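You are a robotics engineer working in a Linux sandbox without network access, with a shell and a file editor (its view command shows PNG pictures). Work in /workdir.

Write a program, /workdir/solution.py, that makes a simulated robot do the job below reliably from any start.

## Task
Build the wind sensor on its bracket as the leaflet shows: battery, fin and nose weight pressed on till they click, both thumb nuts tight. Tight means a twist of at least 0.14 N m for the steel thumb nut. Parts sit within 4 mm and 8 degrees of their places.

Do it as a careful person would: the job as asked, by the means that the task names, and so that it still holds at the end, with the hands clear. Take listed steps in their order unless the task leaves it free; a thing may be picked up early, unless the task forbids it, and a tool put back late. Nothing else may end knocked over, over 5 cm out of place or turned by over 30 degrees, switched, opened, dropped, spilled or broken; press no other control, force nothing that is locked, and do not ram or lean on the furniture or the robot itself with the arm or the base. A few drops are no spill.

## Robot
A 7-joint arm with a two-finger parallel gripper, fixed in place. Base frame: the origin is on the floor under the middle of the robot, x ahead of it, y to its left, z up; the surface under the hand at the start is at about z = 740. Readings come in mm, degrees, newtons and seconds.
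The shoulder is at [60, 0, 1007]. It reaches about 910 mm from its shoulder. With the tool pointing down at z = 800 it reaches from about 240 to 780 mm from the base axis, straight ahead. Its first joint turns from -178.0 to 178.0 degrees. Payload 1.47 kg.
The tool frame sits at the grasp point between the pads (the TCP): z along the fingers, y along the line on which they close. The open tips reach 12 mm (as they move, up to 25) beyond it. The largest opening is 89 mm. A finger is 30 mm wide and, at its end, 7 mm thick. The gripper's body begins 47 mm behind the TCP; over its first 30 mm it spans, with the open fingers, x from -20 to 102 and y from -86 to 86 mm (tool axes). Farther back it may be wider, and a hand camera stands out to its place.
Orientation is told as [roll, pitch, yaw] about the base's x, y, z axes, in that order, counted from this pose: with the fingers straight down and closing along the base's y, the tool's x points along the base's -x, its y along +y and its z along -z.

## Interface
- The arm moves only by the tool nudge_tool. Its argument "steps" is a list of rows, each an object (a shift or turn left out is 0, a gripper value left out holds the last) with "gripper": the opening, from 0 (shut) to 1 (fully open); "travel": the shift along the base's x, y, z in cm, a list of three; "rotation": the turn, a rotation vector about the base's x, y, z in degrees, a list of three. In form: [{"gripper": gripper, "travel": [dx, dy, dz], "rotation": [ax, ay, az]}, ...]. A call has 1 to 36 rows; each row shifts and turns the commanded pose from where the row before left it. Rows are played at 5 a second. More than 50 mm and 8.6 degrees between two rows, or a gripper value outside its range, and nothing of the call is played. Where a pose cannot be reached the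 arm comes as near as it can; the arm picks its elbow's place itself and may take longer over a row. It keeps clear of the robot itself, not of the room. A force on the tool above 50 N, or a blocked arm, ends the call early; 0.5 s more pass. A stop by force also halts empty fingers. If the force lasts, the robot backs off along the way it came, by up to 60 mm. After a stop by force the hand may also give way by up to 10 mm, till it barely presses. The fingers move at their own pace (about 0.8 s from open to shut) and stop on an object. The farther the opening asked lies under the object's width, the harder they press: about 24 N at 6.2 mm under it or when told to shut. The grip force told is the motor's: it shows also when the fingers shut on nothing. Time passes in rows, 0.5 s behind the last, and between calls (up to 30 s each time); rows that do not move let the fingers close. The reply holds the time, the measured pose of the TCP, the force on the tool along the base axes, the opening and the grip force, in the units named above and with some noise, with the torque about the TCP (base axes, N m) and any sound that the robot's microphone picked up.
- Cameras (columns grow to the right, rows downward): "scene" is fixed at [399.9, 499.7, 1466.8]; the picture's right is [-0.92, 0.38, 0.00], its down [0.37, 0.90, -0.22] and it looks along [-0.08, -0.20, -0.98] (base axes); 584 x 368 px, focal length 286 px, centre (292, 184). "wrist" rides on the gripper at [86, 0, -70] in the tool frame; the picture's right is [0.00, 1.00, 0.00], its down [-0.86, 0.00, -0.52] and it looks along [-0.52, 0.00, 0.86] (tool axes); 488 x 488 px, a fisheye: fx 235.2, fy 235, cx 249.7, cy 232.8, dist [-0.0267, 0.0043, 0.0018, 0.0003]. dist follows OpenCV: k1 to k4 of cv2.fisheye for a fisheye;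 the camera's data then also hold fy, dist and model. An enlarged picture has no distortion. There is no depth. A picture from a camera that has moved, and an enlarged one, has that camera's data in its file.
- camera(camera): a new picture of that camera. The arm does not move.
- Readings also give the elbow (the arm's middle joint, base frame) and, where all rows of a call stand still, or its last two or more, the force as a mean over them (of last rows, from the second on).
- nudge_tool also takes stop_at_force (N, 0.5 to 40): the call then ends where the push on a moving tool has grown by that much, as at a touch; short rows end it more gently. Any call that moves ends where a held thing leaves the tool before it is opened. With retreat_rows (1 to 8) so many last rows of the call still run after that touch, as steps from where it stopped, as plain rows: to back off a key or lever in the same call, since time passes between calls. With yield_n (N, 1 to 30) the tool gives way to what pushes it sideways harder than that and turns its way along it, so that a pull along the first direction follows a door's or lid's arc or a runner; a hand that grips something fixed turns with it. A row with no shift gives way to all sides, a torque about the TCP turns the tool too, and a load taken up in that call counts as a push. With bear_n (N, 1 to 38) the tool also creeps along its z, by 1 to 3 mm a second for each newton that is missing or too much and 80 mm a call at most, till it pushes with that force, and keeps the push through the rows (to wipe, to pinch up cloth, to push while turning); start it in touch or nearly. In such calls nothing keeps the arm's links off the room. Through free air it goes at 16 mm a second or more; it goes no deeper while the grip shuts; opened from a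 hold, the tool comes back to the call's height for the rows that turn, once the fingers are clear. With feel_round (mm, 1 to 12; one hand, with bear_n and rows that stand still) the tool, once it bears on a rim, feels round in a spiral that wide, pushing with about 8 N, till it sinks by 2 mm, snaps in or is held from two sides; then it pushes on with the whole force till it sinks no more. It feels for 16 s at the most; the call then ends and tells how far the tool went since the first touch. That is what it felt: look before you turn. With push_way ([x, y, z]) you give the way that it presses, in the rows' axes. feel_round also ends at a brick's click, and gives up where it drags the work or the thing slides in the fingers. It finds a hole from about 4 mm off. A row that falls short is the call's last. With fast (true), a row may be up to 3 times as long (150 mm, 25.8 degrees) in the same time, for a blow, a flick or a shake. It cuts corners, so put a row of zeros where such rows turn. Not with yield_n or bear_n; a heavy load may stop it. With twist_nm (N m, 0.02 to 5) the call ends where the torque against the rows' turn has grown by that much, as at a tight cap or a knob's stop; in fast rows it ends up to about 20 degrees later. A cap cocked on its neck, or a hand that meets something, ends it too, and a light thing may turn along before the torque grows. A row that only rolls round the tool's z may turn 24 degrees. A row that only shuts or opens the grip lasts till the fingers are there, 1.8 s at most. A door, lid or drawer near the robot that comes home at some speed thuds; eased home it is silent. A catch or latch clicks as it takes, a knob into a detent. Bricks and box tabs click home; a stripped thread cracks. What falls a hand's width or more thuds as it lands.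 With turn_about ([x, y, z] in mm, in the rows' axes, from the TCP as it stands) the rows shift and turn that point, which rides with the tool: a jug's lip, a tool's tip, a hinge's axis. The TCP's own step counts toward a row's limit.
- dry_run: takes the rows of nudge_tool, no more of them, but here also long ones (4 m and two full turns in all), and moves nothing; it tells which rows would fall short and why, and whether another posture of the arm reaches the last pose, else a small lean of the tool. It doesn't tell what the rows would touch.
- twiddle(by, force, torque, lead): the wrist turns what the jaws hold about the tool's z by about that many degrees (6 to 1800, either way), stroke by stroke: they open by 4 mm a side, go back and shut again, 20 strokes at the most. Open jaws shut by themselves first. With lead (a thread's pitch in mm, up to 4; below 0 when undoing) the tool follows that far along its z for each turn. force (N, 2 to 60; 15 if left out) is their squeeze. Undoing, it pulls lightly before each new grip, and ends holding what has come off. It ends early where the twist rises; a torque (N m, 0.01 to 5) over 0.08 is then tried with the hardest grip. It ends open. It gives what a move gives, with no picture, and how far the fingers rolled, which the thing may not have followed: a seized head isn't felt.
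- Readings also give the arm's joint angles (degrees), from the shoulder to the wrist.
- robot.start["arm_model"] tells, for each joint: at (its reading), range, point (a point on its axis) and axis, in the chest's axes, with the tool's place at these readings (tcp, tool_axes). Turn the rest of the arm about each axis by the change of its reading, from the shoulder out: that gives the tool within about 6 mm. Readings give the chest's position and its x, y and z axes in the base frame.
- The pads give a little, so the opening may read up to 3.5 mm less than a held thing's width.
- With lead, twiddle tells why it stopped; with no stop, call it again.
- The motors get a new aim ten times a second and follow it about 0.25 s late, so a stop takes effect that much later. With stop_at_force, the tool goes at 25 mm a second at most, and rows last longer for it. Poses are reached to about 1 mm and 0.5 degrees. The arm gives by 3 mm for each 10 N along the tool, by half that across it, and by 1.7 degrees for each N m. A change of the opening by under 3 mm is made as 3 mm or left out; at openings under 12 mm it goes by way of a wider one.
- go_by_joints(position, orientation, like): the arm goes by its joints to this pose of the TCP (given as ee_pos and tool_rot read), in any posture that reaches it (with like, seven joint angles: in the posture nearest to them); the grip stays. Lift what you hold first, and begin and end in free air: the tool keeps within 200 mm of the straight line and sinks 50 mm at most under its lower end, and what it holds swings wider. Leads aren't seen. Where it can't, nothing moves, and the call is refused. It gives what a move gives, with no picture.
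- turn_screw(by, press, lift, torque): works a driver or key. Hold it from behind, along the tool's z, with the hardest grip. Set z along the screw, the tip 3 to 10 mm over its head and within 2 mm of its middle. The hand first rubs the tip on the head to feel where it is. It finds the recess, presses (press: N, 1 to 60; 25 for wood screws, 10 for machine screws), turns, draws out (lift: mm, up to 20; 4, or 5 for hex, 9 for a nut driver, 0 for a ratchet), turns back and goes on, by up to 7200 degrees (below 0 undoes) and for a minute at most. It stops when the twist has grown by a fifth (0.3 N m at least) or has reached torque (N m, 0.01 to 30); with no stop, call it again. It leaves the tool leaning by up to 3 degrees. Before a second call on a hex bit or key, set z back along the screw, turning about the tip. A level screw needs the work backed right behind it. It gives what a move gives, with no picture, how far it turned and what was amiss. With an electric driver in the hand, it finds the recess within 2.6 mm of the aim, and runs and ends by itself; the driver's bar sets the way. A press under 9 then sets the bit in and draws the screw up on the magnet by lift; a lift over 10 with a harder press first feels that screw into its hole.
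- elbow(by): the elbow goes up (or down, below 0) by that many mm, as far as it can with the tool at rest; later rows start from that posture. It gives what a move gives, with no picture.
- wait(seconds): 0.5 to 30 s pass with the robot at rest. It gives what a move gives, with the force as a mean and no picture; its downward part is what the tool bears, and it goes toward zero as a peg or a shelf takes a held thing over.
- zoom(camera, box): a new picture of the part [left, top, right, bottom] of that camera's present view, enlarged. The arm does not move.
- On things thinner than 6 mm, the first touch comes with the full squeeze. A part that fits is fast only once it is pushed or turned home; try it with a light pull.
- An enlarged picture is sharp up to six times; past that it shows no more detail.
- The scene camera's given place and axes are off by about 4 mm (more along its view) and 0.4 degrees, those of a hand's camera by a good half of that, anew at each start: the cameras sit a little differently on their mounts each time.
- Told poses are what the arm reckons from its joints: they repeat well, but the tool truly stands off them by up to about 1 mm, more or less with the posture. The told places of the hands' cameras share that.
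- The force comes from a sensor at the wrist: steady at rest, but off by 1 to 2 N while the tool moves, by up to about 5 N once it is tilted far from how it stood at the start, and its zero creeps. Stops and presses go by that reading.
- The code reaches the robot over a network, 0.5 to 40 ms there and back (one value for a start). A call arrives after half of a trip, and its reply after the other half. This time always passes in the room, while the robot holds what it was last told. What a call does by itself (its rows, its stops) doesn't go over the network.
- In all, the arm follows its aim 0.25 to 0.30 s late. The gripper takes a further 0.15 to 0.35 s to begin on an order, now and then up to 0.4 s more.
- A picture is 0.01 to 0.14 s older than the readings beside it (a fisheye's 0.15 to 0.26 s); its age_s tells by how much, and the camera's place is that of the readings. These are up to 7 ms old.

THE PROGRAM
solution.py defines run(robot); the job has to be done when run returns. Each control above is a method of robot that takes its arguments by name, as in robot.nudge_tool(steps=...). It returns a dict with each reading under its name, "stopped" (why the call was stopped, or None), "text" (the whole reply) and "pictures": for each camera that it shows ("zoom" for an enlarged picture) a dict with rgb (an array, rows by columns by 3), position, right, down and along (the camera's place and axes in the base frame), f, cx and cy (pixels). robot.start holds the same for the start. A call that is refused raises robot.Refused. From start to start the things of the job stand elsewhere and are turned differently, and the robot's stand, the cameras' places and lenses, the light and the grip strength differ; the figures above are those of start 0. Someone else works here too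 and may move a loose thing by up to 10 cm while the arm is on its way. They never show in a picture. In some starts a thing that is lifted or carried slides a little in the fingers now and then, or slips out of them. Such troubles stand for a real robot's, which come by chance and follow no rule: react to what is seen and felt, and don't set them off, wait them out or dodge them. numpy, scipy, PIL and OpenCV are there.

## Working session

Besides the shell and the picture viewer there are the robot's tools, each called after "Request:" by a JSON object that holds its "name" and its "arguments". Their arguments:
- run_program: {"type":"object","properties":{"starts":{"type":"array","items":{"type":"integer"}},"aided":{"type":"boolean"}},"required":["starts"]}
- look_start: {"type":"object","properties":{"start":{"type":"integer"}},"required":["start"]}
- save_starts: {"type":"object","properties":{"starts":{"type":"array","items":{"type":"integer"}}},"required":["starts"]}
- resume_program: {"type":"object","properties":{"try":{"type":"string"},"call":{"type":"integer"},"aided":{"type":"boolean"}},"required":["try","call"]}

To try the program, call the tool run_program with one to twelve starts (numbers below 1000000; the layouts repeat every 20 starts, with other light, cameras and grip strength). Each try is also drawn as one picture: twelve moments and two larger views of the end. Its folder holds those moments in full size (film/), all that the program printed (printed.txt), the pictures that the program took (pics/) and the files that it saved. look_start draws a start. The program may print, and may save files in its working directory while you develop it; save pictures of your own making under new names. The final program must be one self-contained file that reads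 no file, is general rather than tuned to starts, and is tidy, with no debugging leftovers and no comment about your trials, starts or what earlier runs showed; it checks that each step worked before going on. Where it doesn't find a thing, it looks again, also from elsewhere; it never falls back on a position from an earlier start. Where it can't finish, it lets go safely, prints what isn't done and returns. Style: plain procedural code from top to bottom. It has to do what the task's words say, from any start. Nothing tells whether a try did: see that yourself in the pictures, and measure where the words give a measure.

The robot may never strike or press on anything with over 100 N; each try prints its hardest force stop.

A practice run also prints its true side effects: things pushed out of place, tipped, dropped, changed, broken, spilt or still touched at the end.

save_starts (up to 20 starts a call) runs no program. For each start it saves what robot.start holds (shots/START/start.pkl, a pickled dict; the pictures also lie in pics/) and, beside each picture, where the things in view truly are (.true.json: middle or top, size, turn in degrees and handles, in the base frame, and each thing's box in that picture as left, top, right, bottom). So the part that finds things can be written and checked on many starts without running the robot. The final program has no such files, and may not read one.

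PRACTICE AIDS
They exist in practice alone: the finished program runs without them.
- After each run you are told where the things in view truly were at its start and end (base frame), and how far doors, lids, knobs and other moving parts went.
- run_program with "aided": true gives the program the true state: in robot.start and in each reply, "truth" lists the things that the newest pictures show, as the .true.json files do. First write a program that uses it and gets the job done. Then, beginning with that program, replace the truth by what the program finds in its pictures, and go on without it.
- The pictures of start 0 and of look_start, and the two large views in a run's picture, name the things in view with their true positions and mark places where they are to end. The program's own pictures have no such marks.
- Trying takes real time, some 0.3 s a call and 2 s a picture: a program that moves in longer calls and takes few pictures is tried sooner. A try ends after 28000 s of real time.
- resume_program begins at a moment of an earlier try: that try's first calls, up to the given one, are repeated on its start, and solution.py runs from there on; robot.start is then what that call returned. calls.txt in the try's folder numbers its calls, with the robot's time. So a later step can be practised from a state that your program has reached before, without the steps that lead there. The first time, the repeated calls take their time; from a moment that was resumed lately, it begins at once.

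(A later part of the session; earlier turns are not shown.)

```bash
cd /workdir/dev; cat c_fit.py d_arm.py
```

```text
from b_models import *
# ---------------------------------------------------------------- fitting models to pictures

def project(view, points):
    """Pixel places of points of the base frame."""
    p = (np.asarray(points, float) - view.pose[:3, 3]) @ view.pose[:3, :3]
    if view.fisheye is None:
        return view.middle + view.f * p[..., :2] / p[..., 2:].clip(min=1.0)
    r = norm(p[..., :2]) + 1e-9
    a = np.arctan2(r, p[..., 2])
    bent = a * (1 + sum(k * a ** (2 * i + 2) for i, k in enumerate(view.fisheye)))
    return view.middle + view.f * p[..., :2] * (bent / r)[..., None]


def inside(view, pixels, margin=2.0):
    rows, columns = view.rgb.shape[:2]
    return ((pixels > margin) & (pixels < np.array([columns, rows]) - 1 - margin)).all(-1)


def sample(image, pixels):
    flat = pixels.reshape(-1, 2).astype(np.float32)
    padded = np.zeros((-(-len(flat) // 512) * 512 + 512, 2), np.float32)
    padded[:len(flat)] = flat
    values = cv2.remap(image, padded.reshape(-1, 512, 2), None, cv2.INTER_LINEAR, borderMode=cv2.BORDER_REPLICATE)
    return values.reshape(len(padded), -1)[:len(flat)].reshape(*pixels.shape[:-1], -1)


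def make_view(picture):
    """A picture with its camera; blockers are the (solids, pose) of the hand as it stood."""
    told = np.eye(4)
    told[:3, :3] = Rotation.from_matrix(np.c_[picture["right"], picture["down"], picture["along"]]).as_matrix()
    told[:3, 3] = picture["position"]
    rgb = np.asarray(picture["rgb"], np.float32)
    return SimpleNamespace(rgb=rgb, tone=np.sqrt(cv2.GaussianBlur(rgb, (0, 0), 0.8) + 6), told=told,
                           pose=told, f=picture["f"], middle=np.array([picture["cx"], picture["cy"]]) - 0.5,
                           fisheye=picture["dist"] if picture.get("model") == "fisheye" else None,
                           blockers=[])


def seen(view, points, others=()):
    """Which points of the base frame are in the picture and not behind the hand or the others."""
    eye = view.pose[:3, 3]
    ok = inside(view, project(view, points)) & ((points - eye) @ view.pose[:3, 2] > 10)
    for solids, T in list(others) + view.blockers:
        back = inverse(T)
        ok[ok] = ~hidden_by(solids, apply(back, points[ok]), apply(back, eye), slack=-0.3)
    return ok


def visible_edges(model, T, view, others=()):
    eye = apply(inverse(T), view.pose[:3, 3])
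    edges = np.vstack(model.edges + [silhouette(s, eye) for s in model.rounds])
    edges = edges[~hidden_by(model.solids, edges[:, :3], eye)]
    edges = edges[norm(np.cross(edges[:, 3:], unit(eye - edges[:, :3]))) > 0.15]
    return edges[seen(view, apply(T, edges[:, :3]), others)]


def edge_normals(view, T, edges):
    """Pixel places, unit normals and pixels per mm of model edges."""
    points = apply(T, edges[:, :3])
    pixels = project(view, points)
    tangent = unit(project(view, apply(T, edges[:, :3] + 0.2 * edges[:, 3:])) - pixels)
    away = points - view.pose[:3, 3]
    scale = view.f / (away @ view.pose[:3, 2] if view.fisheye is None else norm(away))
    return pixels, tangent @ [[0, 1], [-1, 0]], scale


def edge_matches(model, T, view, reach, others=()):
    """For each visible edge point, the three strongest steps of colour across it within reach."""
    edges = visible_edges(model, T, view, others)
    if len(edges) < 4:
        return None
    pixels, normal, scale = edge_normals(view, T, edges)
    half = int(max(3, reach * np.median(scale))) + 2
    across = np.arange(-half, half + 1.0)
    spots = pixels[:, None] + across[:, None] * normal[:, None]
    side = (normal @ [[0, 1], [-1, 0]])[:, None] * np.clip(0.5 * np.median(scale), 0.7, 2.5)
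    profile = sum(sample(view.tone, spots + k * side) for k in (-1, -0.5, 0, 0.5, 1)) / 5
    slope = norm(profile[:, 2:] - profile[:, :-2]) * inside(view, spots[:, 1:-1], 1)
    a, b, c = slope[:, :-2], slope[:, 1:-1], slope[:, 2:]
    peaks = np.where((b >= a) & (b > c), b, 0)
    place = across[2:-2] + (0.5 * (a - c) / (a - 2 * b + c - 1e-6)).clip(-0.5, 0.5)
    best = np.argsort(-peaks, 1)[:, :3]
    strength = np.take_along_axis(peaks, best, 1)
    return SimpleNamespace(view=view, points=edges[:, :3], normal=normal, scale=scale,
                           targets=(pixels * normal).sum(1)[:, None] + np.take_along_axis(place, best, 1),
                           strength=(strength - 0.12).clip(min=0) / (strength + 0.35))


def edge_errors(match, T, camera=None):
    """Distances in mm from the model's edge points to their candidate steps."""
    view = match.view if camera is None else SimpleNamespace(**{**vars(match.view), "pose": camera})
    across = (project(view, apply(T, match.points)) * match.normal).sum(1)
    return (match.targets - across[:, None]) / match.scale[:, None]


def settle(errors, strength, spread, start, width):
    """Robust least squares: errors(v) gives candidates' errors, spread is each parameter's prior."""
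    v, free = start.copy(), np.flatnonzero(spread > 0)
    base = errors(start)
    slopes = np.stack([(base - errors(start + 0.01 * np.eye(len(v))[i]))[:, 0] / 0.01 for i in free], 1)
    rows = np.arange(len(base))
    for narrow in (1.0, 1.0, 0.8, 0.6, 0.5, 0.5):
        error = base - (slopes @ (v - start)[free])[:, None]
        weight = strength / (1 + (error / (width * narrow)) ** 2) ** 2
        pick = weight.argmax(1)
        error, weight = error[rows, pick], weight[rows, pick] / (0.25 + 0.5 * width) ** 2
        normal = (slopes * weight[:, None]).T @ slopes + np.diag(spread[free] ** -2.0)
        v[free] += np.linalg.solve(normal, slopes.T @ (weight * error) - v[free] / spread[free] ** 2)
    return v


def fit(model, guess, views, spread, reach=3.0, others=(), tool=None):
    """The pose near the guess at which the model's edges lie on the pictures' edges.

    spread tells how far each shift and turn, in the model's own axes, may be off. With a tool
    pose, the thing is taken to give a little between its fingers. Also gives the share of the
    visible edges that found support.
    """
    def posed(u):
        T = nudged(guess, u[:6])
        return T if tool is None else tool @ np.diag([1, 0.96 + u[6] / 100, 1, 1]) @ inverse(tool) @ T

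    spread, v, support = np.r_[spread, tool is not None] * [1, 1, 1, 1, 1, model.symmetry > 0, 1], np.zeros(7), 0.0
    for width in (reach, reach * 0.6, max(0.8, reach * 0.3), 0.7, 0.5):
        matches = [m for m in (edge_matches(model, posed(v), view, 1.5 * width, others) for view in views) if m]
        if not matches:
            return guess, 0.0
        strength = np.vstack([m.strength for m in matches])
        errors = lambda u: np.vstack([edge_errors(m, posed(u)) for m in matches])
        v = settle(errors, strength, spread, v, width)
        blur = np.concatenate([np.maximum(0.45, 0.8 / m.scale) for m in matches])[:, None]
        support = ((abs(errors(v)) < blur) * (strength / 0.3).clip(max=1)).max(1).mean()
    return nudged(guess, v[:6]), support


def slide(model, T, view, reach, others, ways):
    """Tries all shifts of a pose along two ways, within reach; gives the best score of its edges and that pose."""
    edges = visible_edges(model, T, view, others)
    if len(edges) < 12:
        return 0.0, T
    edges = edges[::1 + len(edges) // 160]
    pixels, normal, scale = edge_normals(view, T, edges)
    slopes = np.stack([project(view, apply(T, edges[:, :3]) + way) - pixels for way in ways], -1)
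    steps = np.arange(-reach, reach + 0.1, 1.25)
    shifts = np.array(list(itertools.product(steps, steps)))
    spots, across = pixels + (slopes @ shifts.T).transpose(2, 0, 1), normal * np.maximum(scale, 1.3)[:, None]
    step = norm(sample(view.tone, spots + across) - sample(view.tone, spots - across))
    score = (step / (step + 0.8)).mean(1)
    return score.max(), shift(*shifts[score.argmax()] @ ways) @ T


def search(model, guesses, view, spread, reach, others=(), ways=np.eye(3)[:2], tool=None):
    """Like fit, but from many rough guesses, each of which may be off by reach."""
    slid = sorted((slide(model, T, view, reach, others, ways) for T in guesses), key=lambda pair: -pair[0])
    starts = []
    for _, T in slid:
        if len(starts) < 4 and all(norm(apply(T, model.skin) - apply(other, model.skin)).max() > 4 for other in starts):
            starts.append(T)
    return max((fit(model, T, [view], spread, 2.5, others, tool) for T in starts), key=lambda pair: pair[1])


def calibrate(model, guess, views, others=()):
    """How the camera sits on its mount, and the pose of a fixed thing seen from several sides."""
    spread, v = np.array([3, 3, 3, 0.4, 0.4, 0.4, 5, 5, 0.02, 0, 0, 2]), np.zeros(12)
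    for width in (4.0, 3.0, 2.0, 1.2, 0.8, 0.6, 0.5):
        for view in views:
            view.pose = nudged(view.told, v[:6])
        matches = [m for m in (edge_matches(model, nudged(guess, v[6:]), view, 1.5 * width, others)
                               for view in views) if m]
        errors = lambda u: np.vstack([edge_errors(m, nudged(guess, u[6:]), nudged(m.view.told, u[:6]))
                                      for m in matches])
        v = settle(errors, np.vstack([m.strength for m in matches]), spread, v, width)
    for view in views:
        view.pose = nudged(view.told, v[:6])
    return nudged(np.eye(4), v[:6]), nudged(guess, v[6:])
from c_fit import *
# ---------------------------------------------------------------- the arm

FULL_OPENING = 88.8
SWING = 115.0  # the first joint stays short of the mast behind the shoulder
POINTING_DOWN = turn(y=180)
ROLLS = np.arange(-170.0, 171.0, 4.0)
DETOURS = [([], 0, 0), ([0.5], 10, 112), ([0.5], -5, 112), ([0.25, 0.75], 0, 112), ([0, 0.5, 1], -12, 108)]
CAMERA = shift(85.7, 0, -70) @ turn(y=-31.15) @ turn(z=90)

arm = SimpleNamespace(robot=None, pose=None, joints=None, opening=FULL_OPENING, reply=None, mount=np.eye(4),
                      held=None, in_hand=None, width=None, clicks=0, at_rest=False)
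world = {}


class Trouble(Exception):
    """A step went wrong in a way that another try may put right."""


def note(reply):
    arm.reply, arm.joints, arm.opening = reply, np.array(reply["joint angles"], float), reply["width"]
    arm.clicks += any(word in str(reply.get("heard")) for word in ("snap", "click"))
    arm.pose, arm.at_rest = shift(*reply["ee_pos"]), False
    arm.pose[:3, :3] = Rotation.from_euler("xyz", reply["tool_rot"], degrees=True).as_matrix() @ POINTING_DOWN[:3, :3]
    return reply


def learn_arm(robot):
    """Reads the arm's links from its model, as they stand with all joints at zero."""
    arm.robot = robot
    note(robot.start)
    model, chest = robot.start["arm_model"], shift(*robot.start["chest position"])
    chest[:3, :3] = np.array(robot.start["chest axes"]).T
    arm.zero, arm.limits = np.array(model["at"]), np.array(model["range"]).T
    arm.limits[:, 0] = arm.limits[:, 0].clip(-SWING, SWING)
    arm.points, arm.axes = apply(chest, model["point"]), unit(np.array(model["axis"]) @ chest[:3, :3].T)
    arm.start = arm.aim = arm.pose
    arm.shoulder = arm.points[0]
    T, points, axes = forward(np.zeros(7))
    arm.upper, arm.fore = points[3] - points[1], points[5] - points[3]
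    unrolled = Rotation.from_rotvec(-ROLLS[:, None] * UP, degrees=True)
    arm.wrist, arm.hinge = unrolled.apply(apply(inverse(T), points[5])), unrolled.apply(axes[5] @ T[:3, :3])
    arm.lens = make_view(robot.start["pictures"]["wrist"])


def forward(joints):
    """The tool's pose, and a point and the axis of each joint."""
    turns = Rotation.from_rotvec(arm.axes * (joints - arm.zero)[:, None], degrees=True).as_matrix()
    T, points, axes = np.eye(4), np.zeros((7, 3)), np.zeros((7, 3))
    for i in range(7):
        points[i], axes[i] = apply(T, arm.points[i]), T[:3, :3] @ arm.axes[i]
        T[:3, :3] = T[:3, :3] @ turns[i]
        T[:3, 3] = points[i] - T[:3, :3] @ arm.points[i]
    return T @ arm.start, points, axes


def postures(T, stretch=0.996):
    """The joint angles, with the elbow upright, that give this pose; the least twisted come first.

    Each roll of the last joint puts the wrist somewhere; it counts where the wrist's hinge
    then stands square to the forearm.
    """
    wrist, hinge = apply(T, arm.wrist) - arm.shoulder, arm.hinge @ T[:3, :3].T
    a, b, c = norm(arm.upper), norm(arm.fore), norm(wrist)
    if c.min() > stretch * (a + b):
        return []
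    swing, slope = np.arctan2(wrist[:, 1], wrist[:, 0]), np.arctan2(norm(wrist[:, :2]), wrist[:, 2])
    upper = slope - np.arccos(((a * a + c * c - b * b) / (2 * a * c)).clip(-1, 1)) - np.arctan2(*arm.upper[::2])
    fore = slope + np.arccos(((b * b + c * c - a * a) / (2 * b * c)).clip(-1, 1)) - np.arctan2(*arm.fore[::2])
    along = np.c_[np.sin(fore) * np.cos(swing), np.sin(fore) * np.sin(swing), np.cos(fore)]
    side = np.c_[-np.sin(swing), np.cos(swing), 0 * swing]
    twist = np.arctan2((np.cross(side, hinge) * along).sum(1), (side * hinge).sum(1))
    bend = np.arctan2((np.cross(along, T[:3, 2]) * hinge).sum(1), along @ T[:3, 2])
    table = np.c_[np.degrees(np.c_[swing, upper, 0 * swing, fore - upper, twist, bend]), ROLLS]
    miss, found = (along * hinge).sum(1), []
    for i in np.flatnonzero((miss[:-1] > 0) != (miss[1:] > 0)):
        share = miss[i] / (miss[i] - miss[i + 1])
        joints = wrap(table[i] + share * wrap(table[i + 1] - table[i]))
        within = (joints > arm.limits[0] + 4).all() and (joints < arm.limits[1] - 4).all()
        if within and c[i] + share * (c[i + 1] - c[i]) < stretch * (a + b):
            found.append(joints)
    return sorted(found, key=twistedness)


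def twistedness(joints):
    return abs(joints[4]) / 90 + (joints[6] / 130) ** 4


def azimuth(point):
    return heading(np.asarray(point) - arm.shoulder)


def reach_of(point):
    return norm((np.asarray(point) - arm.shoulder)[:2])


def tool_pose(point, yaw, lean=0.0, toward=0.0):
    """The tool at a point with its camera on the side away from yaw, its tip leaning toward a heading."""
    axis = np.array([np.sin(np.radians(toward)), -np.cos(np.radians(toward)), 0])
    return shift(*point) @ turn(*axis * lean) @ turn(z=yaw) @ POINTING_DOWN


def obstacles(*ignored):
    points = [apply(item.pose, item.model.skin) for name, item in world.items() if name not in ignored + (arm.held,)]
    return np.vstack(points + [np.zeros((1, 3))])


def clearance(T, joints, opening, points, load=None):
    """The least distance from the hand, the wrist and a load to the table and the points."""
    solids = hand_solids(opening)
    local = apply(inverse(T), points)
    near = local[(abs(local - [25, 0, -80]) < [110, 110, 130]).all(1)]
    near[:, 1] = abs(near[:, 1])
    low = min(np.minimum(s.lo * T[2, :3], s.hi * T[2, :3]).sum() for s in solids) + T[2, 3]
    gaps = [25.0, -depth_in([s for s in solids if s.hi[1] > 0], near).max(initial=-25), 3 * (low - TABLE)]
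    if load:
        model = world[load].model
        local = apply(inverse(arm.in_hand), local)
        gaps.append(-depth_in(model.solids, local[norm(local) < norm(model.skin).max() + 25]).max(initial=-25))
        gaps.append(apply(T @ arm.in_hand, model.skin)[:, 2].min() - TABLE)
    _, at, _ = forward(joints)
    flange = apply(T, [0, 0, -200])
    centres = np.array([flange, (flange + at[5]) / 2] + [at[5] + share * (at[3] - at[5]) for share in (0, 0.25, 0.5)])
    return min(*gaps, cdist(centres, points).min() - 58, centres[:, 2].min() - TABLE - 58)


def rows_through(poses, opening=None):
    rows, last = [], arm.aim
    for T in poses:
        rows.append({"travel": ((T[:3, 3] - last[:3, 3]) / 10).tolist(),
                     "rotation": rotvec(T[:3, :3] @ last[:3, :3].T).tolist()})
        if opening is not None:
            rows[-1]["gripper"] = float(np.clip(opening / FULL_OPENING, 0, 1))
        last = T
    return rows


def between(A, B, step=25.0, swing=6.0):
    """Poses along the straight way from A to B."""
    v = offset(A, B)
    n = int(np.ceil(max(norm(v[:3]) / step, norm(v[3:]) / swing, 1e-3)))
    return [nudged(A, v * k / n) for k in range(1, n + 1)]


def play(poses, opening=None, **options):
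    """Moves through the poses. Rows add to the commanded pose, which is never far from the measured one."""
    rows = rows_through(poses, opening)
    for first in range(0, len(rows), 36):
        reply = note(arm.robot.nudge_tool(steps=rows[first:first + 36], **options))
        if reply["stopped"]:
            break
    lag = offset(arm.pose, poses[-1]).reshape(2, 3) * (not reply["stopped"] and "bear_n" not in options)
    arm.aim = nudged(arm.pose, (unit(lag) * np.minimum(norm(lag), [0.6, 0.4])[:, None]).ravel())
    return reply


def come_to_rest():
    """Pictures lag behind the readings, so the arm has to stand still before one is taken."""
    if not arm.at_rest:
        note(arm.robot.wait(seconds=0.6))
        arm.at_rest = True


def go_straight(T, step=25.0):
    if play(between(arm.aim, T, step))["stopped"]:
        raise Trouble("the hand met something")


def keeps_clear(way, points, room, ends):
    """Whether a way, as pairs of a pose and joint angles, has this much room; near the ends it may be tighter."""
    for T, joints in way or []:
        wanted = min([room] + [gap - 1 + 0.1 * max(0, norm(T[:3, 3] - end) - 30) for end, gap in ends])
        if clearance(T, joints, arm.opening, points, arm.held) < wanted:
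            return False
    return bool(way)


def way_through(A, joints, poses):
    """The way from A through these poses; None where the arm can't follow it smoothly."""
    way = [(A, joints)]
    for T in poses:
        joints = min(postures(T, 0.999), key=lambda other: abs(other - way[-1][1]).max(), default=None)
        if joints is None or abs(joints - way[-1][1]).max() > (25 if way[1:] else 45):
            return None
        way.append((T, joints))
    return way


def straight_way(A, joints, B):
    return way_through(A, joints, between(A, B, 12, 4))


def joint_way(a, b):
    """The way of a move by the joints; None where the robot wouldn't take it as it is."""
    share = np.linspace(0, 1, int(abs((b - a) / [1.5, 1.5, 2, 1.5, 3, 3, 6]).max()) + 2)
    way = [(forward(joints)[0], joints) for joints in a + share[:, None] * (b - a)]
    path = np.array([T[:3, 3] for T, _ in way])
    chord = path[0] + share[:, None] * (path[-1] - path[0])
    return way if norm(path - chord).max() < 170 and path[:, 2].min() > min(path[0, 2], path[-1, 2]) - 40 else None


def exits(T, joints, is_clear):
    """Straight ways from a pose up into more room, each higher than the last."""
    sideways = [apply(turn(z=azimuth(T[:3, 3]) + angle), [1, 0, 0]) for angle in (180, 135, -135, 90, -90, 45, -45, 0)]
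    found = [[(T, joints)]]
    for lift in (50, 110, 190):
        rise = np.clip(860 + lift - T[2, 3], 0, lift)
        ways = (straight_way(T, joints, shift(*rise * (UP + slant * side)) @ T)
                for slant, side in [(0, 0)] + list(itertools.product((0.35, 0.9), sideways)))
        found += itertools.islice(filter(is_clear, ways), int(rise > 5))
    return found


def ways_to(T, points, room):
    """Clear ways from here to T, simplest first, as legs that go straight or by the joints."""
    v, goals = offset(arm.pose, T), postures(T)
    gaps = [clearance(T, goal, arm.opening, points, arm.held) for goal in goals]
    ends = [(arm.pose[:3, 3], clearance(arm.pose, arm.joints, arm.opening, points, arm.held)),
            (T[:3, 3], max(gaps + [0.0]))]
    is_clear = lambda way: keeps_clear(way, points, room, ends)
    if norm(v[:3]) < 130 and norm(v[3:]) < 30 and is_clear(straight_way(arm.pose, arm.joints, T)):
        yield [("straight", straight_way(arm.pose, arm.joints, T))]
    outs = exits(arm.pose, arm.joints, is_clear)
    for goal in (goal for goal, gap in zip(goals, gaps) if gap > ends[1][1] - 1):
        pairs = sorted(itertools.product(outs, exits(T, goal, is_clear)), key=lambda pair: len(pair[0] + pair[1]))
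        for kind, (out, back) in itertools.product(range(len(DETOURS)), pairs):
            stops = stops_between(out[-1][1], back[-1][1], *DETOURS[kind])
            legs = [joint_way(*pair) for pair in zip(stops, stops[1:])]
            if all(legs) and all(map(is_clear, legs)):
                yield [("straight", out)] + [("joints", leg) for leg in legs] + [("straight", back[::-1])]


def stops_between(a, b, shares, upper, elbow):
    """Postures from a to b; those in between have the hand drawn in and held high."""
    stops = [a + share * (b - a) for share in shares]
    for stop in stops:
        stop[1:4] = upper, 0, elbow
        stop[5] = np.clip(stop[5], -25, 25) if abs(b[4] - a[4]) > 60 else stop[5]
    return [a, *stops, b]


def follow(kind, way):
    T, joints = way[-1]
    if kind == "joints":
        angles = Rotation.from_matrix((T @ inverse(POINTING_DOWN))[:3, :3]).as_euler("xyz", degrees=True)
        reply = note(arm.robot.go_by_joints(position=T[:3, 3].tolist(), orientation=angles.tolist(), like=joints.tolist()))
        arm.aim = arm.pose if reply["stopped"] else T
    elif abs(offset(way[0][0], T)).max() > 0.01:
        reply = play(between(arm.aim, T))
    else:
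        return
    if reply["stopped"]:
        raise Trouble(f"stopped on the way ({reply['stopped']})")


def travel(T):
    """Goes to T through free air."""
    points, refusals = obstacles(), 0
    while refusals < 4:
        ways = itertools.chain(ways_to(T, points, 16), ways_to(T, points, 5))
        legs = next(itertools.islice(ways, refusals, None), None)
        if legs is None:
            break
        try:
            for leg in legs:
                follow(*leg)
        except arm.robot.Refused:
            refusals += 1
            continue
        if norm(arm.pose[:3, 3] - T[:3, 3]) > 5:
            raise Trouble("the arm falls short")
        return
    raise Trouble("no free way for the hand")


# ---------------------------------------------------------------- looking

def hand_view(picture):
    """A view from the hand camera, tied to the tool's pose and corrected for how the camera sits."""
    view = make_view(picture)
    view.tool = view.pose @ inverse(CAMERA)
    view.tool[:3, 3] = arm.pose[:3, 3]
    view.told = view.tool @ CAMERA
    view.pose = view.told @ arm.mount
    view.blockers = [(hand_solids(arm.opening)[5:] + hand_solids(arm.opening)[:1], view.tool)]
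    return view


def snap(points, margin=8.0):
    """An enlarged picture from the hand camera that takes in these points."""
    come_to_rest()
    arm.lens.pose = arm.pose @ CAMERA
    points = np.atleast_2d(points)
    pixels = project(arm.lens, points)
    half = np.ptp(pixels, axis=0).max() / 2 + margin * arm.lens.f / norm(points - arm.lens.pose[:3, 3]).min()
    half = np.clip(half, 28, 150)
    middle = np.clip((pixels.min(0) + pixels.max(0)) / 2, half + 10, 478 - half)
    reply = arm.robot.zoom(camera="wrist", box=[int(round(v)) for v in np.r_[middle - half, middle + half]])
    view = hand_view(reply["pictures"]["zoom"])
    keep_view(view, reply)  # DBG
    return view


def looking_at(point, yaw, distance, lean=0.0, toward=0.0, slant=22.0):
    """The tool pose that has the point at this distance from the camera, slant degrees off the tool's z."""
    T = tool_pose(point, yaw, lean, toward)
    sight = np.array([-np.sin(np.radians(slant)), 0, np.cos(np.radians(slant))])
    return T @ shift(*-(CAMERA[:3, 3] + distance * sight))
```

```bash
cd /workdir/dev; cat e_hand.py f_find.py g_plan.py
```

```text
from d_arm import *
# ---------------------------------------------------------------- measuring things

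STANDING = (2, 2, 0.7, 0, 0, 4)
LOOSE = (3, 3, 3, 4, 4, 4)
HELD = (1.5, 1.5, 1.5, 4, 4, 4)
SEEN, CLEARLY_SEEN = 0.55, 0.75


def kind_of(name):
    return name.rstrip(" 123")


def others_than(*names):
    return [(item.model.solids, item.pose) for name, item in world.items() if name not in names]


def carry_along():
    if arm.held:
        world[arm.held].pose = arm.pose @ arm.in_hand


def picture_of(name, margin=6.0):
    come_to_rest()
    carry_along()
    item = world[name]
    return snap(apply(item.pose, item.model.skin), margin)


def pivoted(T, frame, axis, angles):
    """The poses that T takes when it is turned by these angles about an axis of a frame."""
    return [frame @ turn(**{axis: angle}) @ inverse(frame) @ T for angle in angles]


def measure(name, view, spread, guesses=None, reach=8.0, **options):
    """Fits a thing to a view, searching round the guesses if it isn't where it was; tells whether it was seen."""
    item, others = world[name], others_than(name)
    pose, support = fit(item.model, item.pose, [view], spread, 3.0, others, options.get("tool"))
    if support < CLEARLY_SEEN:
        found = search(item.model, guesses or [item.pose], view, spread, reach, others, **options)
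        pose, support = found if found[1] > support + 0.05 else (pose, support)
    say('measure', name, view.n, offset(item.pose, pose), 'support %.2f' % support)  # DBG
    if support > SEEN:
        item.pose = pose
    return support > SEEN


def measure_on_table(name):
    item = world[name]
    guesses = pivoted(item.pose, shift(*apply(item.pose, item.model.skin.mean(0))), "z", range(-12, 13, 3))
    level = lean_of(item.pose) < 0.01
    return measure(name, picture_of(name), STANDING if level else LOOSE, guesses if item.model.symmetry else None)


def measure_in_hand():
    """Finds how the held part sits between the fingers now."""
    view, item = picture_of(arm.held), world[arm.held]
    guesses = pivoted(item.pose, view.tool @ shift(z=tip_of(arm.opening) - 5), "y", range(-30, 31, 3))
    squeezed = view.tool if item.model is CUP else None
    if not (arm.opening > arm.width - 5
            and measure(arm.held, view, HELD, guesses, ways=view.tool[:3, [0, 2]].T, tool=squeezed)):
        raise Trouble(f"the {arm.held} isn't seen in the hand")
    arm.in_hand = inverse(arm.pose) @ item.pose


# ---------------------------------------------------------------- taking and leaving

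def set_grip(opening):
    return play([arm.aim], opening)


def feel_to(T, force, step=2.0):
    """Goes straight toward T until it pushes with this force; gives the distance that is left."""
    play(between(arm.aim, T, step, 2), stop_at_force=force)
    return norm(arm.pose[:3, 3] - T[:3, 3])


def bear_down(force, rows=8, **options):
    return play([arm.aim] * rows, bear_n=force, push_way=[0, 0, -1], **options)


def hover(name, grip):
    set_grip(grip.opening)
    travel(world[name].pose @ grip.tool @ shift(z=-40))


def take_hold(name, grip):
    """From just over a thing, goes down to it and shuts the fingers on it."""
    goal = world[name].pose @ grip.tool
    go_straight(goal @ shift(z=-28))
    if feel_to(goal, 6, 4) > 3:
        go_straight(goal @ shift(z=-40), 10)
        raise Trouble(f"the fingers met something on the way to the {name}")
    arm.width = grip.width
    set_grip(0)
    if not grip.width - 5 < arm.opening < grip.width + 3:
        let_go()
        raise Trouble(f"the fingers missed the {name}")


def let_go():
    carry_along()
    set_grip(max(arm.width, arm.opening) + 10)
    arm.held = arm.width = None
    go_straight(arm.aim @ shift(z=-40), 10)
from e_hand import *
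# ---------------------------------------------------------------- finding things

CELL, SPAN = 2.0, 560
# Ranges of lightness, warmth and redness, as logarithms of ratios to the table's colour.
SHADES = {"grey": [(-1.0, 9), (-0.8, -0.11), (-9, 9)], "black": [(-9, -0.8), (-0.6, 0.15), (-9, 9)],
          "white": [(-0.3, 9), (-0.35, -0.08), (-9, 9)], "blue": [(-9, 9), (-9, -0.33), (-9, 9)],
          "brass": [(-9, 9), (0.2, 9), (-9, -0.12)], "wood": [(-9, 9), (0.2, 9), (-0.3, 0.3)],
          "red": [(-9, 9), (0.3, 9), (0.25, 9)]}
KINDS = {"bracket": (BRACKET, "grey black"), "cup stand": (CUP_STAND, "wood"),
         "fin": (FIN, "red"), "fin stand": (FIN_STAND, "wood"), "vane": (VANE, "grey"), "hub": (HUB, "grey"), "cup": (CUP, "black"),
         "battery": (BATTERY, "blue"), "nose": (NOSE, "brass"), "nut": (NUT, "white"), "bearing": (BEARING, "grey")}
table_top = []


def largest_part(mask):
    labels, count = ndimage.label(mask)
    return labels == np.bincount(labels.ravel(), minlength=2)[1:].argmax() + 1


def table_map(view):
    """Lays a wide view flat on the table: its colours, where the top is bare and where something lies on it."""
    eye, steps = view.pose[:3, 3], np.arange(-SPAN, SPAN, CELL)
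    grid = np.stack(np.meshgrid(eye[0] + steps, eye[1] + steps, TABLE), -1)[:, :, 0]
    pixels = project(view, grid)
    logs = np.log(cv2.GaussianBlur(sample(view.rgb, pixels), (0, 0), 0.7) + 8)
    shown = ndimage.binary_erosion(seen(view, grid.reshape(-1, 3)).reshape(grid.shape[:2])
                                   & (norm(pixels - view.middle) < 1.1 * view.f), iterations=3)
    tone = logs @ np.array([[1 / 3, 1, 1], [1 / 3, 0, -2], [1 / 3, -1, 1]])
    light = tone[..., 0]
    smooth = ndimage.maximum_filter(light, 7) - ndimage.minimum_filter(light, 7) < 0.16
    plain = largest_part(shown & smooth & (tone[..., 1] > 0.15) & (light > np.percentile(light, 90) - 0.6))
    if plain.sum() * CELL ** 2 < 30000:
        return None
    tone = tone - np.median(tone[plain], 0)
    like = (norm(tone[..., 1:]) < 0.12) & (abs(tone[..., 0] + 0.1) < 0.42)
    bare = largest_part(ndimage.binary_opening(shown & like))
    top = cv2.fillConvexPoly(np.zeros(bare.shape, np.uint8), cv2.convexHull(cv2.findNonZero(bare.astype(np.uint8))), 1)
    return SimpleNamespace(eye=eye, grid=grid, tone=tone, shown=shown, bare=bare, top=ndimage.binary_erosion(top, iterations=3))


def cells_of(chart, points):
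    """Where points show on a table map, as its columns and rows."""
    ray = points - chart.eye
    return (ray[..., :2] * ((TABLE - chart.eye[2]) / ray[..., 2:].clip(max=-20)) + SPAN) / CELL


def covered(chart, items, margin):
    """The cells of a table map that these things hide."""
    mask = np.zeros(chart.bare.shape, np.uint8)
    for item in items:
        for solid in item.model.solids:
            cells = cells_of(chart, apply(item.pose, skin([solid], norm(solid.hi - solid.lo) / 6)))
            cv2.fillConvexPoly(mask, cv2.convexHull(np.round(cells).astype(np.int32)), 1)
    return ndimage.distance_transform_edt(mask == 0) * CELL <= margin


def likeness(chart, shades):
    """How well each cell has one of the shades, from 0 to 1."""
    ranges = np.array([SHADES[shade] for shade in shades.split()])[:, None, None]
    inside_by = np.minimum(chart.tone - ranges[..., 0], ranges[..., 1] - chart.tone) / [0.4, 0.12, 0.15]
    return (inside_by.min(-1).max(0) + 0.5).clip(0, 1)


def best_spots(chart, probes, spots, yaws):
    """For each yaw, the best of the spots for a thing whose probes, pairs of points and a map, should all score high."""
    found = []
    for yaw in yaws:
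        score = 1
        for points, values in probes:
            cells = cells_of(chart, spots[:, None] + apply(turn(z=yaw), points))
            cells = np.round(cells).astype(int).clip(0, len(values) - 1)
            score = score * values[cells[..., 1], cells[..., 0]].mean(1)
        found.append((score.max(), upright(spots[score.argmax()], yaw)))
    return sorted(found, key=lambda pair: -pair[0])


def leaflet_pose(chart):
    """The leaflet is light along its foot and sides, and has bare table next to them."""
    foot = shift(*BOARD[:3, 3] * [1, 1, 0])
    probes = []
    for k, values in ((9, 1.0 * (chart.shown & ~chart.bare & (chart.tone[..., 0] > -0.4) & (chart.tone[..., 1] < 0))), (-9, 1.0 * chart.bare)):
        for edge in ([line((-200, k, 0), (200, k, 0), 20)], [line((x, 10, 0), (x, 70, 0), 6) for x in (k - 210, 210 - k)]):
            probes.append((apply(inverse(foot) @ BOARD, np.vstack(edge)[:, :3]), cv2.GaussianBlur(values, (0, 0), 3.5)))
    border = ndimage.maximum_filter(probes[0][1], 9) * ndimage.maximum_filter(chart.bare, 9) > 0.3
    if not border[::3, ::3].any():
        return 0.0, None
    _, T = best_spots(chart, probes, chart.grid[::3, ::3][border[::3, ::3]], azimuth(chart.eye) - 90 + np.arange(-80, 81, 2))[0]
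    score, T = best_spots(chart, probes, chart.grid[norm(chart.grid - T[:3, 3]) < 25], yaw_of(T) + np.arange(-3, 3.1, 0.5))[0]
    return score, T @ inverse(foot)


def coarse_poses(chart, kind, rest, free):
    """Poses, best first, in which a thing resting like this would cover free cells of its colour."""
    model, shades = KINDS[kind]
    values = cv2.GaussianBlur(likeness(chart, shades) * free, (0, 0), 1.2)
    points = apply(rest, model.skin)
    middle = np.r_[np.median(points[:, :2], 0), 0]
    size = np.ptp(points[:, :2], axis=0).max()
    stride = 1 + int(size / 100)
    spots = chart.grid[::stride, ::stride][ndimage.maximum_filter(values, 9)[::stride, ::stride] > 0.45]
    if not len(spots):
        return []
    probes = [(np.random.default_rng(0).permutation(points)[:90] - middle, values)]
    around = np.mgrid[-1:1:40j, -1:1:40j, :1].reshape(3, -1).T * (size * 0.7 + 25) + np.median(points, 0)
    gap = cdist(around[:, :2], points[:, :2]).min(1)
    probes.append((around[abs(gap - 18) < 6][::3] - middle, 1 - 0.6 * values))
    yaws = np.arange(0, max(model.symmetry if lean_of(rest) < 1 else 360, 1), np.clip(round(400 / size), 2, 10))
    return [(score, T @ shift(*-middle) @ rest) for score, T in best_spots(chart, probes, spots, yaws)]


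def wide_look(T):
    """Goes to T and maps the table from there; None where it can't. Notes where the top has room to spare."""
    try:
        travel(T)
    except Trouble:
        return None
    come_to_rest()
    reply = arm.robot.camera(camera="wrist")
    view = hand_view(reply["pictures"]["wrist"])
    keep_view(view, reply, "wrist")  # DBG
    chart = table_map(view)
    if chart:
        roomy = ndimage.distance_transform_edt(chart.bare) * CELL > 30
        table_top.extend(chart.grid[::10, ::10][roomy[::10, ::10]])
    return chart


def overlook(bearing, reach=490, height=350, lean=15):
    """A tool pose high over the table, on this bearing from the shoulder."""
    bearing = np.clip(bearing, 8 - SWING, SWING - 8)
    point = apply(upright(arm.shoulder * [1, 1, 0], bearing), [reach, 0, TABLE + height])
    return tool_pose(point, bearing + 180, lean, bearing)


def pick_out(kind, chart, free):
    """Tries the likeliest place for a thing in an enlarged picture. Gives the thing, or None, and the fit's support."""
    model, _ = KINDS[kind]
    poses = sorted((pair for rest in model.rests for pair in coarse_poses(chart, kind, rest, free)), key=lambda pair: -pair[0])
    if not poses or poses[0][0] < 0.3:
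        return None, 0.0
    (score, best), middle = poses[0], model.skin.mean(0)
    guesses = [T for s, T in poses if s > 0.75 * score and norm(apply(T, middle) - apply(best, middle)) < 30]
    view = snap(apply(best, model.skin), 12)
    spread = {"bracket": (2, 2, 3, 0.5, 0.5, 2), "cup": LOOSE}.get(kind, STANDING)
    pose, support = search(model, guesses[:72], view, spread, 10, others_than())
    say('pick_out', kind, view.n, '%.2f %.2f' % (score, support), len(guesses), pose[:3, 3], '%.0f' % yaw_of(pose))  # DBG
    return SimpleNamespace(model=model, pose=pose, base=None), support


def survey(T, names):
    """Looks from T for those of these things whose places aren't known."""
    chart = wide_look(T)
    if chart is None:
        return
    near = chart.top & chart.shown & (norm((chart.grid - chart.eye)[..., :2]) < chart.eye[2] - TABLE)
    near &= ~covered(chart, world.values(), 4)
    for kind in KINDS:
        free, misses = near.copy(), 0
        while misses < 3 and (name := next((n for n in names if kind_of(n) == kind and n not in world), None)):
            item, support = pick_out(kind, chart, free)
            if item is None:
                break
            hides = covered(chart, [item], 4)
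            free &= ~hides
            if support > (0.55 if kind in ("bracket", "cup stand") else 0.65):
                world[name], near = item, near & ~hides
            else:
                misses += 1


def find(names, bearing):
    """Looks for the missing ones of these things from one place after another; tells whether all were found."""
    rounds = itertools.product([(490, 350, 15), (600, 280, 25), (330, 280, 20)], (0, -32, 32, -64, 64))
    for stance, by in rounds:
        if any(name not in world for name in names) and abs(bearing + by) < SWING + 16:
            survey(overlook(bearing + by, *stance), names)
    return all(name in world for name in names)
from f_find import *
# ---------------------------------------------------------------- grips

def grip_at(tool, width, cost, askew=0.0, about=np.eye(4)):
    """A grip; one that comes at the part askew, about an upright line, turns it square as it shuts."""
    return SimpleNamespace(tool=about @ turn(z=askew) @ inverse(about) @ tool, shut=tool, width=width,
                           opening=width + 13 + 0.8 * abs(askew), cost=cost + abs(askew) / 2)


def pinch(point, yaw, lean, width, cost=0.0, aside=None, askew=0.0):
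    """A grip from above on the upright line through a point, with the pads reaching down to that point.

    The fingers close along yaw + 90 and lean about that line; their middle may be set aside.
    """
    aside = np.clip(lean / 3, -9, 9) if aside is None else aside
    lift = (15 - aside * np.sign(lean)) * abs(np.sin(np.radians(lean)))
    tool = shift(*point) @ shift(z=lift) @ turn(z=yaw) @ POINTING_DOWN @ turn(y=lean) @ shift(aside, 0, -tip_of(width))
    return grip_at(tool, width, cost + abs(lean) / 5, askew, shift(*point))


def rim_grip(spin, lean, flip):
    """A grip on a cup's rim from the side of its mouth, closing along a line spun away from the peg's."""
    tool = shift(*BOWL.centre) @ turn(y=spin) @ turn(x=-90) @ turn(y=lean) @ turn(z=flip) @ shift(z=5 - tip_of(40))
    return grip_at(tool, 40, abs(spin) / 10 + abs(lean) / 15)


def edge_grip(height, lean, flip, askew):
    """A grip on the fin from edge to edge, where they run side by side."""
    middle = shift(0.43 * height, 0, height) @ turn(y=23)
    tool = middle @ turn(x=lean) @ POINTING_DOWN @ turn(z=90 + flip) @ shift(z=7 + abs(askew) / 4 - tip_of(33))
    return grip_at(tool, 33, 8 + abs(lean) / 20, askew, middle)


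@functools.cache
def grips_for(kind, fine=False):
    """The grips for a kind of part, cheapest first. The fine list is for tight and far places."""
    product = itertools.product
    yaws, leans = (range(0, 360, 6), range(-60, 61, 5)) if fine else (range(0, 360, 15), range(-40, 41, 8))
    if kind == "cup":
        angles = range(-60, 61, 6) if fine else range(-45, 46, 15)
        grips = [rim_grip(*way) for way in product(angles, angles, (0, 180))]
    elif kind == "fin":
        skews = (0, -5, 5, -10, 10, -15, 15) if fine else (0,)
        grips = [pinch((x, 0, z), yaw, lean, 4, (z - 10) / 5, askew=askew) for (x, z), yaw, lean, askew
                 in product([(4, 10), (11, 26), (14, 38), (16, 50)], (0, 180), range(-84, 85, 6), skews)]
        grips += [edge_grip(*way) for way in product((30, 36), range(-90, 91, 6), (0, 180), skews)]
    elif kind == "battery":
        grips = [pinch((0, 0, 15), yaw, lean, 22 + yaw % 180 / 6.4, yaw % 180 / 90) for yaw, lean in product(range(0, 360, 90), leans)]
    else:
        z, width = {"bearing": (13, 22), "hub": (15.5, 18), "vane": (13.5, 19.8), "nut": (4.5, 27.8), "nose": (4, 20)}[kind]
        grips = [pinch((0, 0, z), yaw, lean, width) for yaw, lean in product(yaws, leans)]
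        if fine:
            grips += [pinch((0, 0, z), yaw, lean, width, 2, aside) for yaw, lean, aside in product(yaws, (-10, 0, 10), (-9, 9))]
        if kind == "vane":
            grips += [pinch((x, 0, 2), yaw, lean, 11.6, x / 15) for x, yaw, lean in product((28, 60), (0, 180), leans)]
    return sorted(grips, key=lambda grip: grip.cost)


# ---------------------------------------------------------------- planning

def way_is_clear(way, opening, points):
    return bool(way) and all(clearance(*stop, opening, points) > 1 for stop in way[1::2] + way[-1:])


def stance(T, opening, points):
    """How awkward it is for the arm to come down to this pose, and its joint angles there. Infinite where it can't."""
    best = np.inf, None
    for joints in postures(T):
        gap = clearance(T, joints, opening, points)
        cost = twistedness(joints) + max(0, 48 - joints[3]) / 5 + max(0, 8 - gap) / 1.5
        if gap > 1 and cost < best[0] and way_is_clear(straight_way(T, joints, T @ shift(z=-40)), opening, points):
            best = cost, joints
    return best


def ways_out(name, points):
    """The shortest level shifts after which a part, which may lie under something, can be lifted."""
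    item = world[name]
    points = points[norm(points - item.pose[:3, 3]) < norm(item.model.skin).max() + 160]

    def gap(v):
        return -depth_in(item.model.solids, apply(inverse(shift(*v) @ item.pose), points)).max(initial=-25)

    found, now = [], gap(0 * UP)
    for far, angle in [(0, 0)] + list(itertools.product((15, 30, 45, 60), range(0, 360, 30))):
        v = apply(turn(z=angle), [far, 0, 0])
        if (all(gap(v * share + 2 * UP) > min(now, 1) - 1 for share in np.linspace(0, 1, far // 7 + 1))
                and all(gap(v + z * UP) > min(now + z / 15 - 2, 3) for z in range(6, 61, 6))):
            found.append(v)
            if far == 0 or len(found) == 8:
                break
    return found


def way_out(T, joints, width, shifts, points):
    """The first of these shifts that the hand can follow as well, and then rise."""
    for v in shifts:
        aside = shift(*v + 2 * UP) @ T
        if way_is_clear(way_through(T, joints, between(T, aside, 8) + between(aside, shift(z=22) @ aside, 8)), width, points):
            return v
    return None


def best_grip(name, places, grips, limit=np.inf):
    """The cheapest of the grips with which a part can be taken where it lies and set in one of the places."""
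    item, points, plan, known = world[name], obstacles(name), None, {}
    shifts = ways_out(name, points)
    for grip in grips if shifts else []:
        if grip.cost >= limit - 0.3:
            break
        if len(places) == 1 and not postures(places[0] @ grip.shut):
            continue
        cost, joints = stance(item.pose @ grip.tool, grip.opening, points)
        out = way_out(item.pose @ grip.tool, joints, grip.width, shifts, points) if grip.cost + cost < limit - 0.3 else None
        if out is None:
            continue
        for place in places:
            key = np.round(place @ grip.shut, 2).tobytes()
            known[key] = known.get(key) or stance(place @ grip.shut, grip.width + 10, points)
            total = grip.cost + cost + known[key][0]
            if total < limit - 0.1:
                limit, plan = total, SimpleNamespace(cost=total, name=name, grip=grip, place=place, out=out)
    return plan


def spun(T, symmetry):
    """All the poses in which a thing looks as it does at T."""
    return [T @ turn(z=angle) for angle in range(0, 360, symmetry or 30)]


def spare_places(name):
    """Places on the bare table, well within reach and away from the sensor, where a part may be set down."""
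    item, spots = world[name], np.array(table_top)
    points = np.vstack([obstacles(name)[::5], apply(world["bracket"].pose, SENSOR.skin)])
    gaps = cdist(spots[:, :2], points[:, :2]).min(1)
    costs = (abs(norm((spots - arm.shoulder)[:, :2]) - 500) / 60 + norm(spots - item.pose[:3, 3]) / 200
             + (90 - gaps).clip(min=0) / 6 + (abs(np.array([azimuth(spot) for spot in spots])) - 95).clip(min=0))
    rest, chosen, places = item.model.rests[0], [], []
    foot = apply(rest, item.model.skin[::7]) * [1, 1, 0]
    for spot in spots[np.argsort(costs)]:
        if len(chosen) < 3 and all(norm(spot - other) > 80 for other in chosen):
            chosen.append(spot)
            for T in (upright(spot, yaw) @ shift(*-foot.mean(0)) for yaw in range(0, 360, 30)):
                under = apply(T, foot)
                if cdist(under, spots).min(1).max() < 30 and cdist(under[:, :2], points[:, :2]).min() > 30:
                    places.append(T @ rest)
    return places
```

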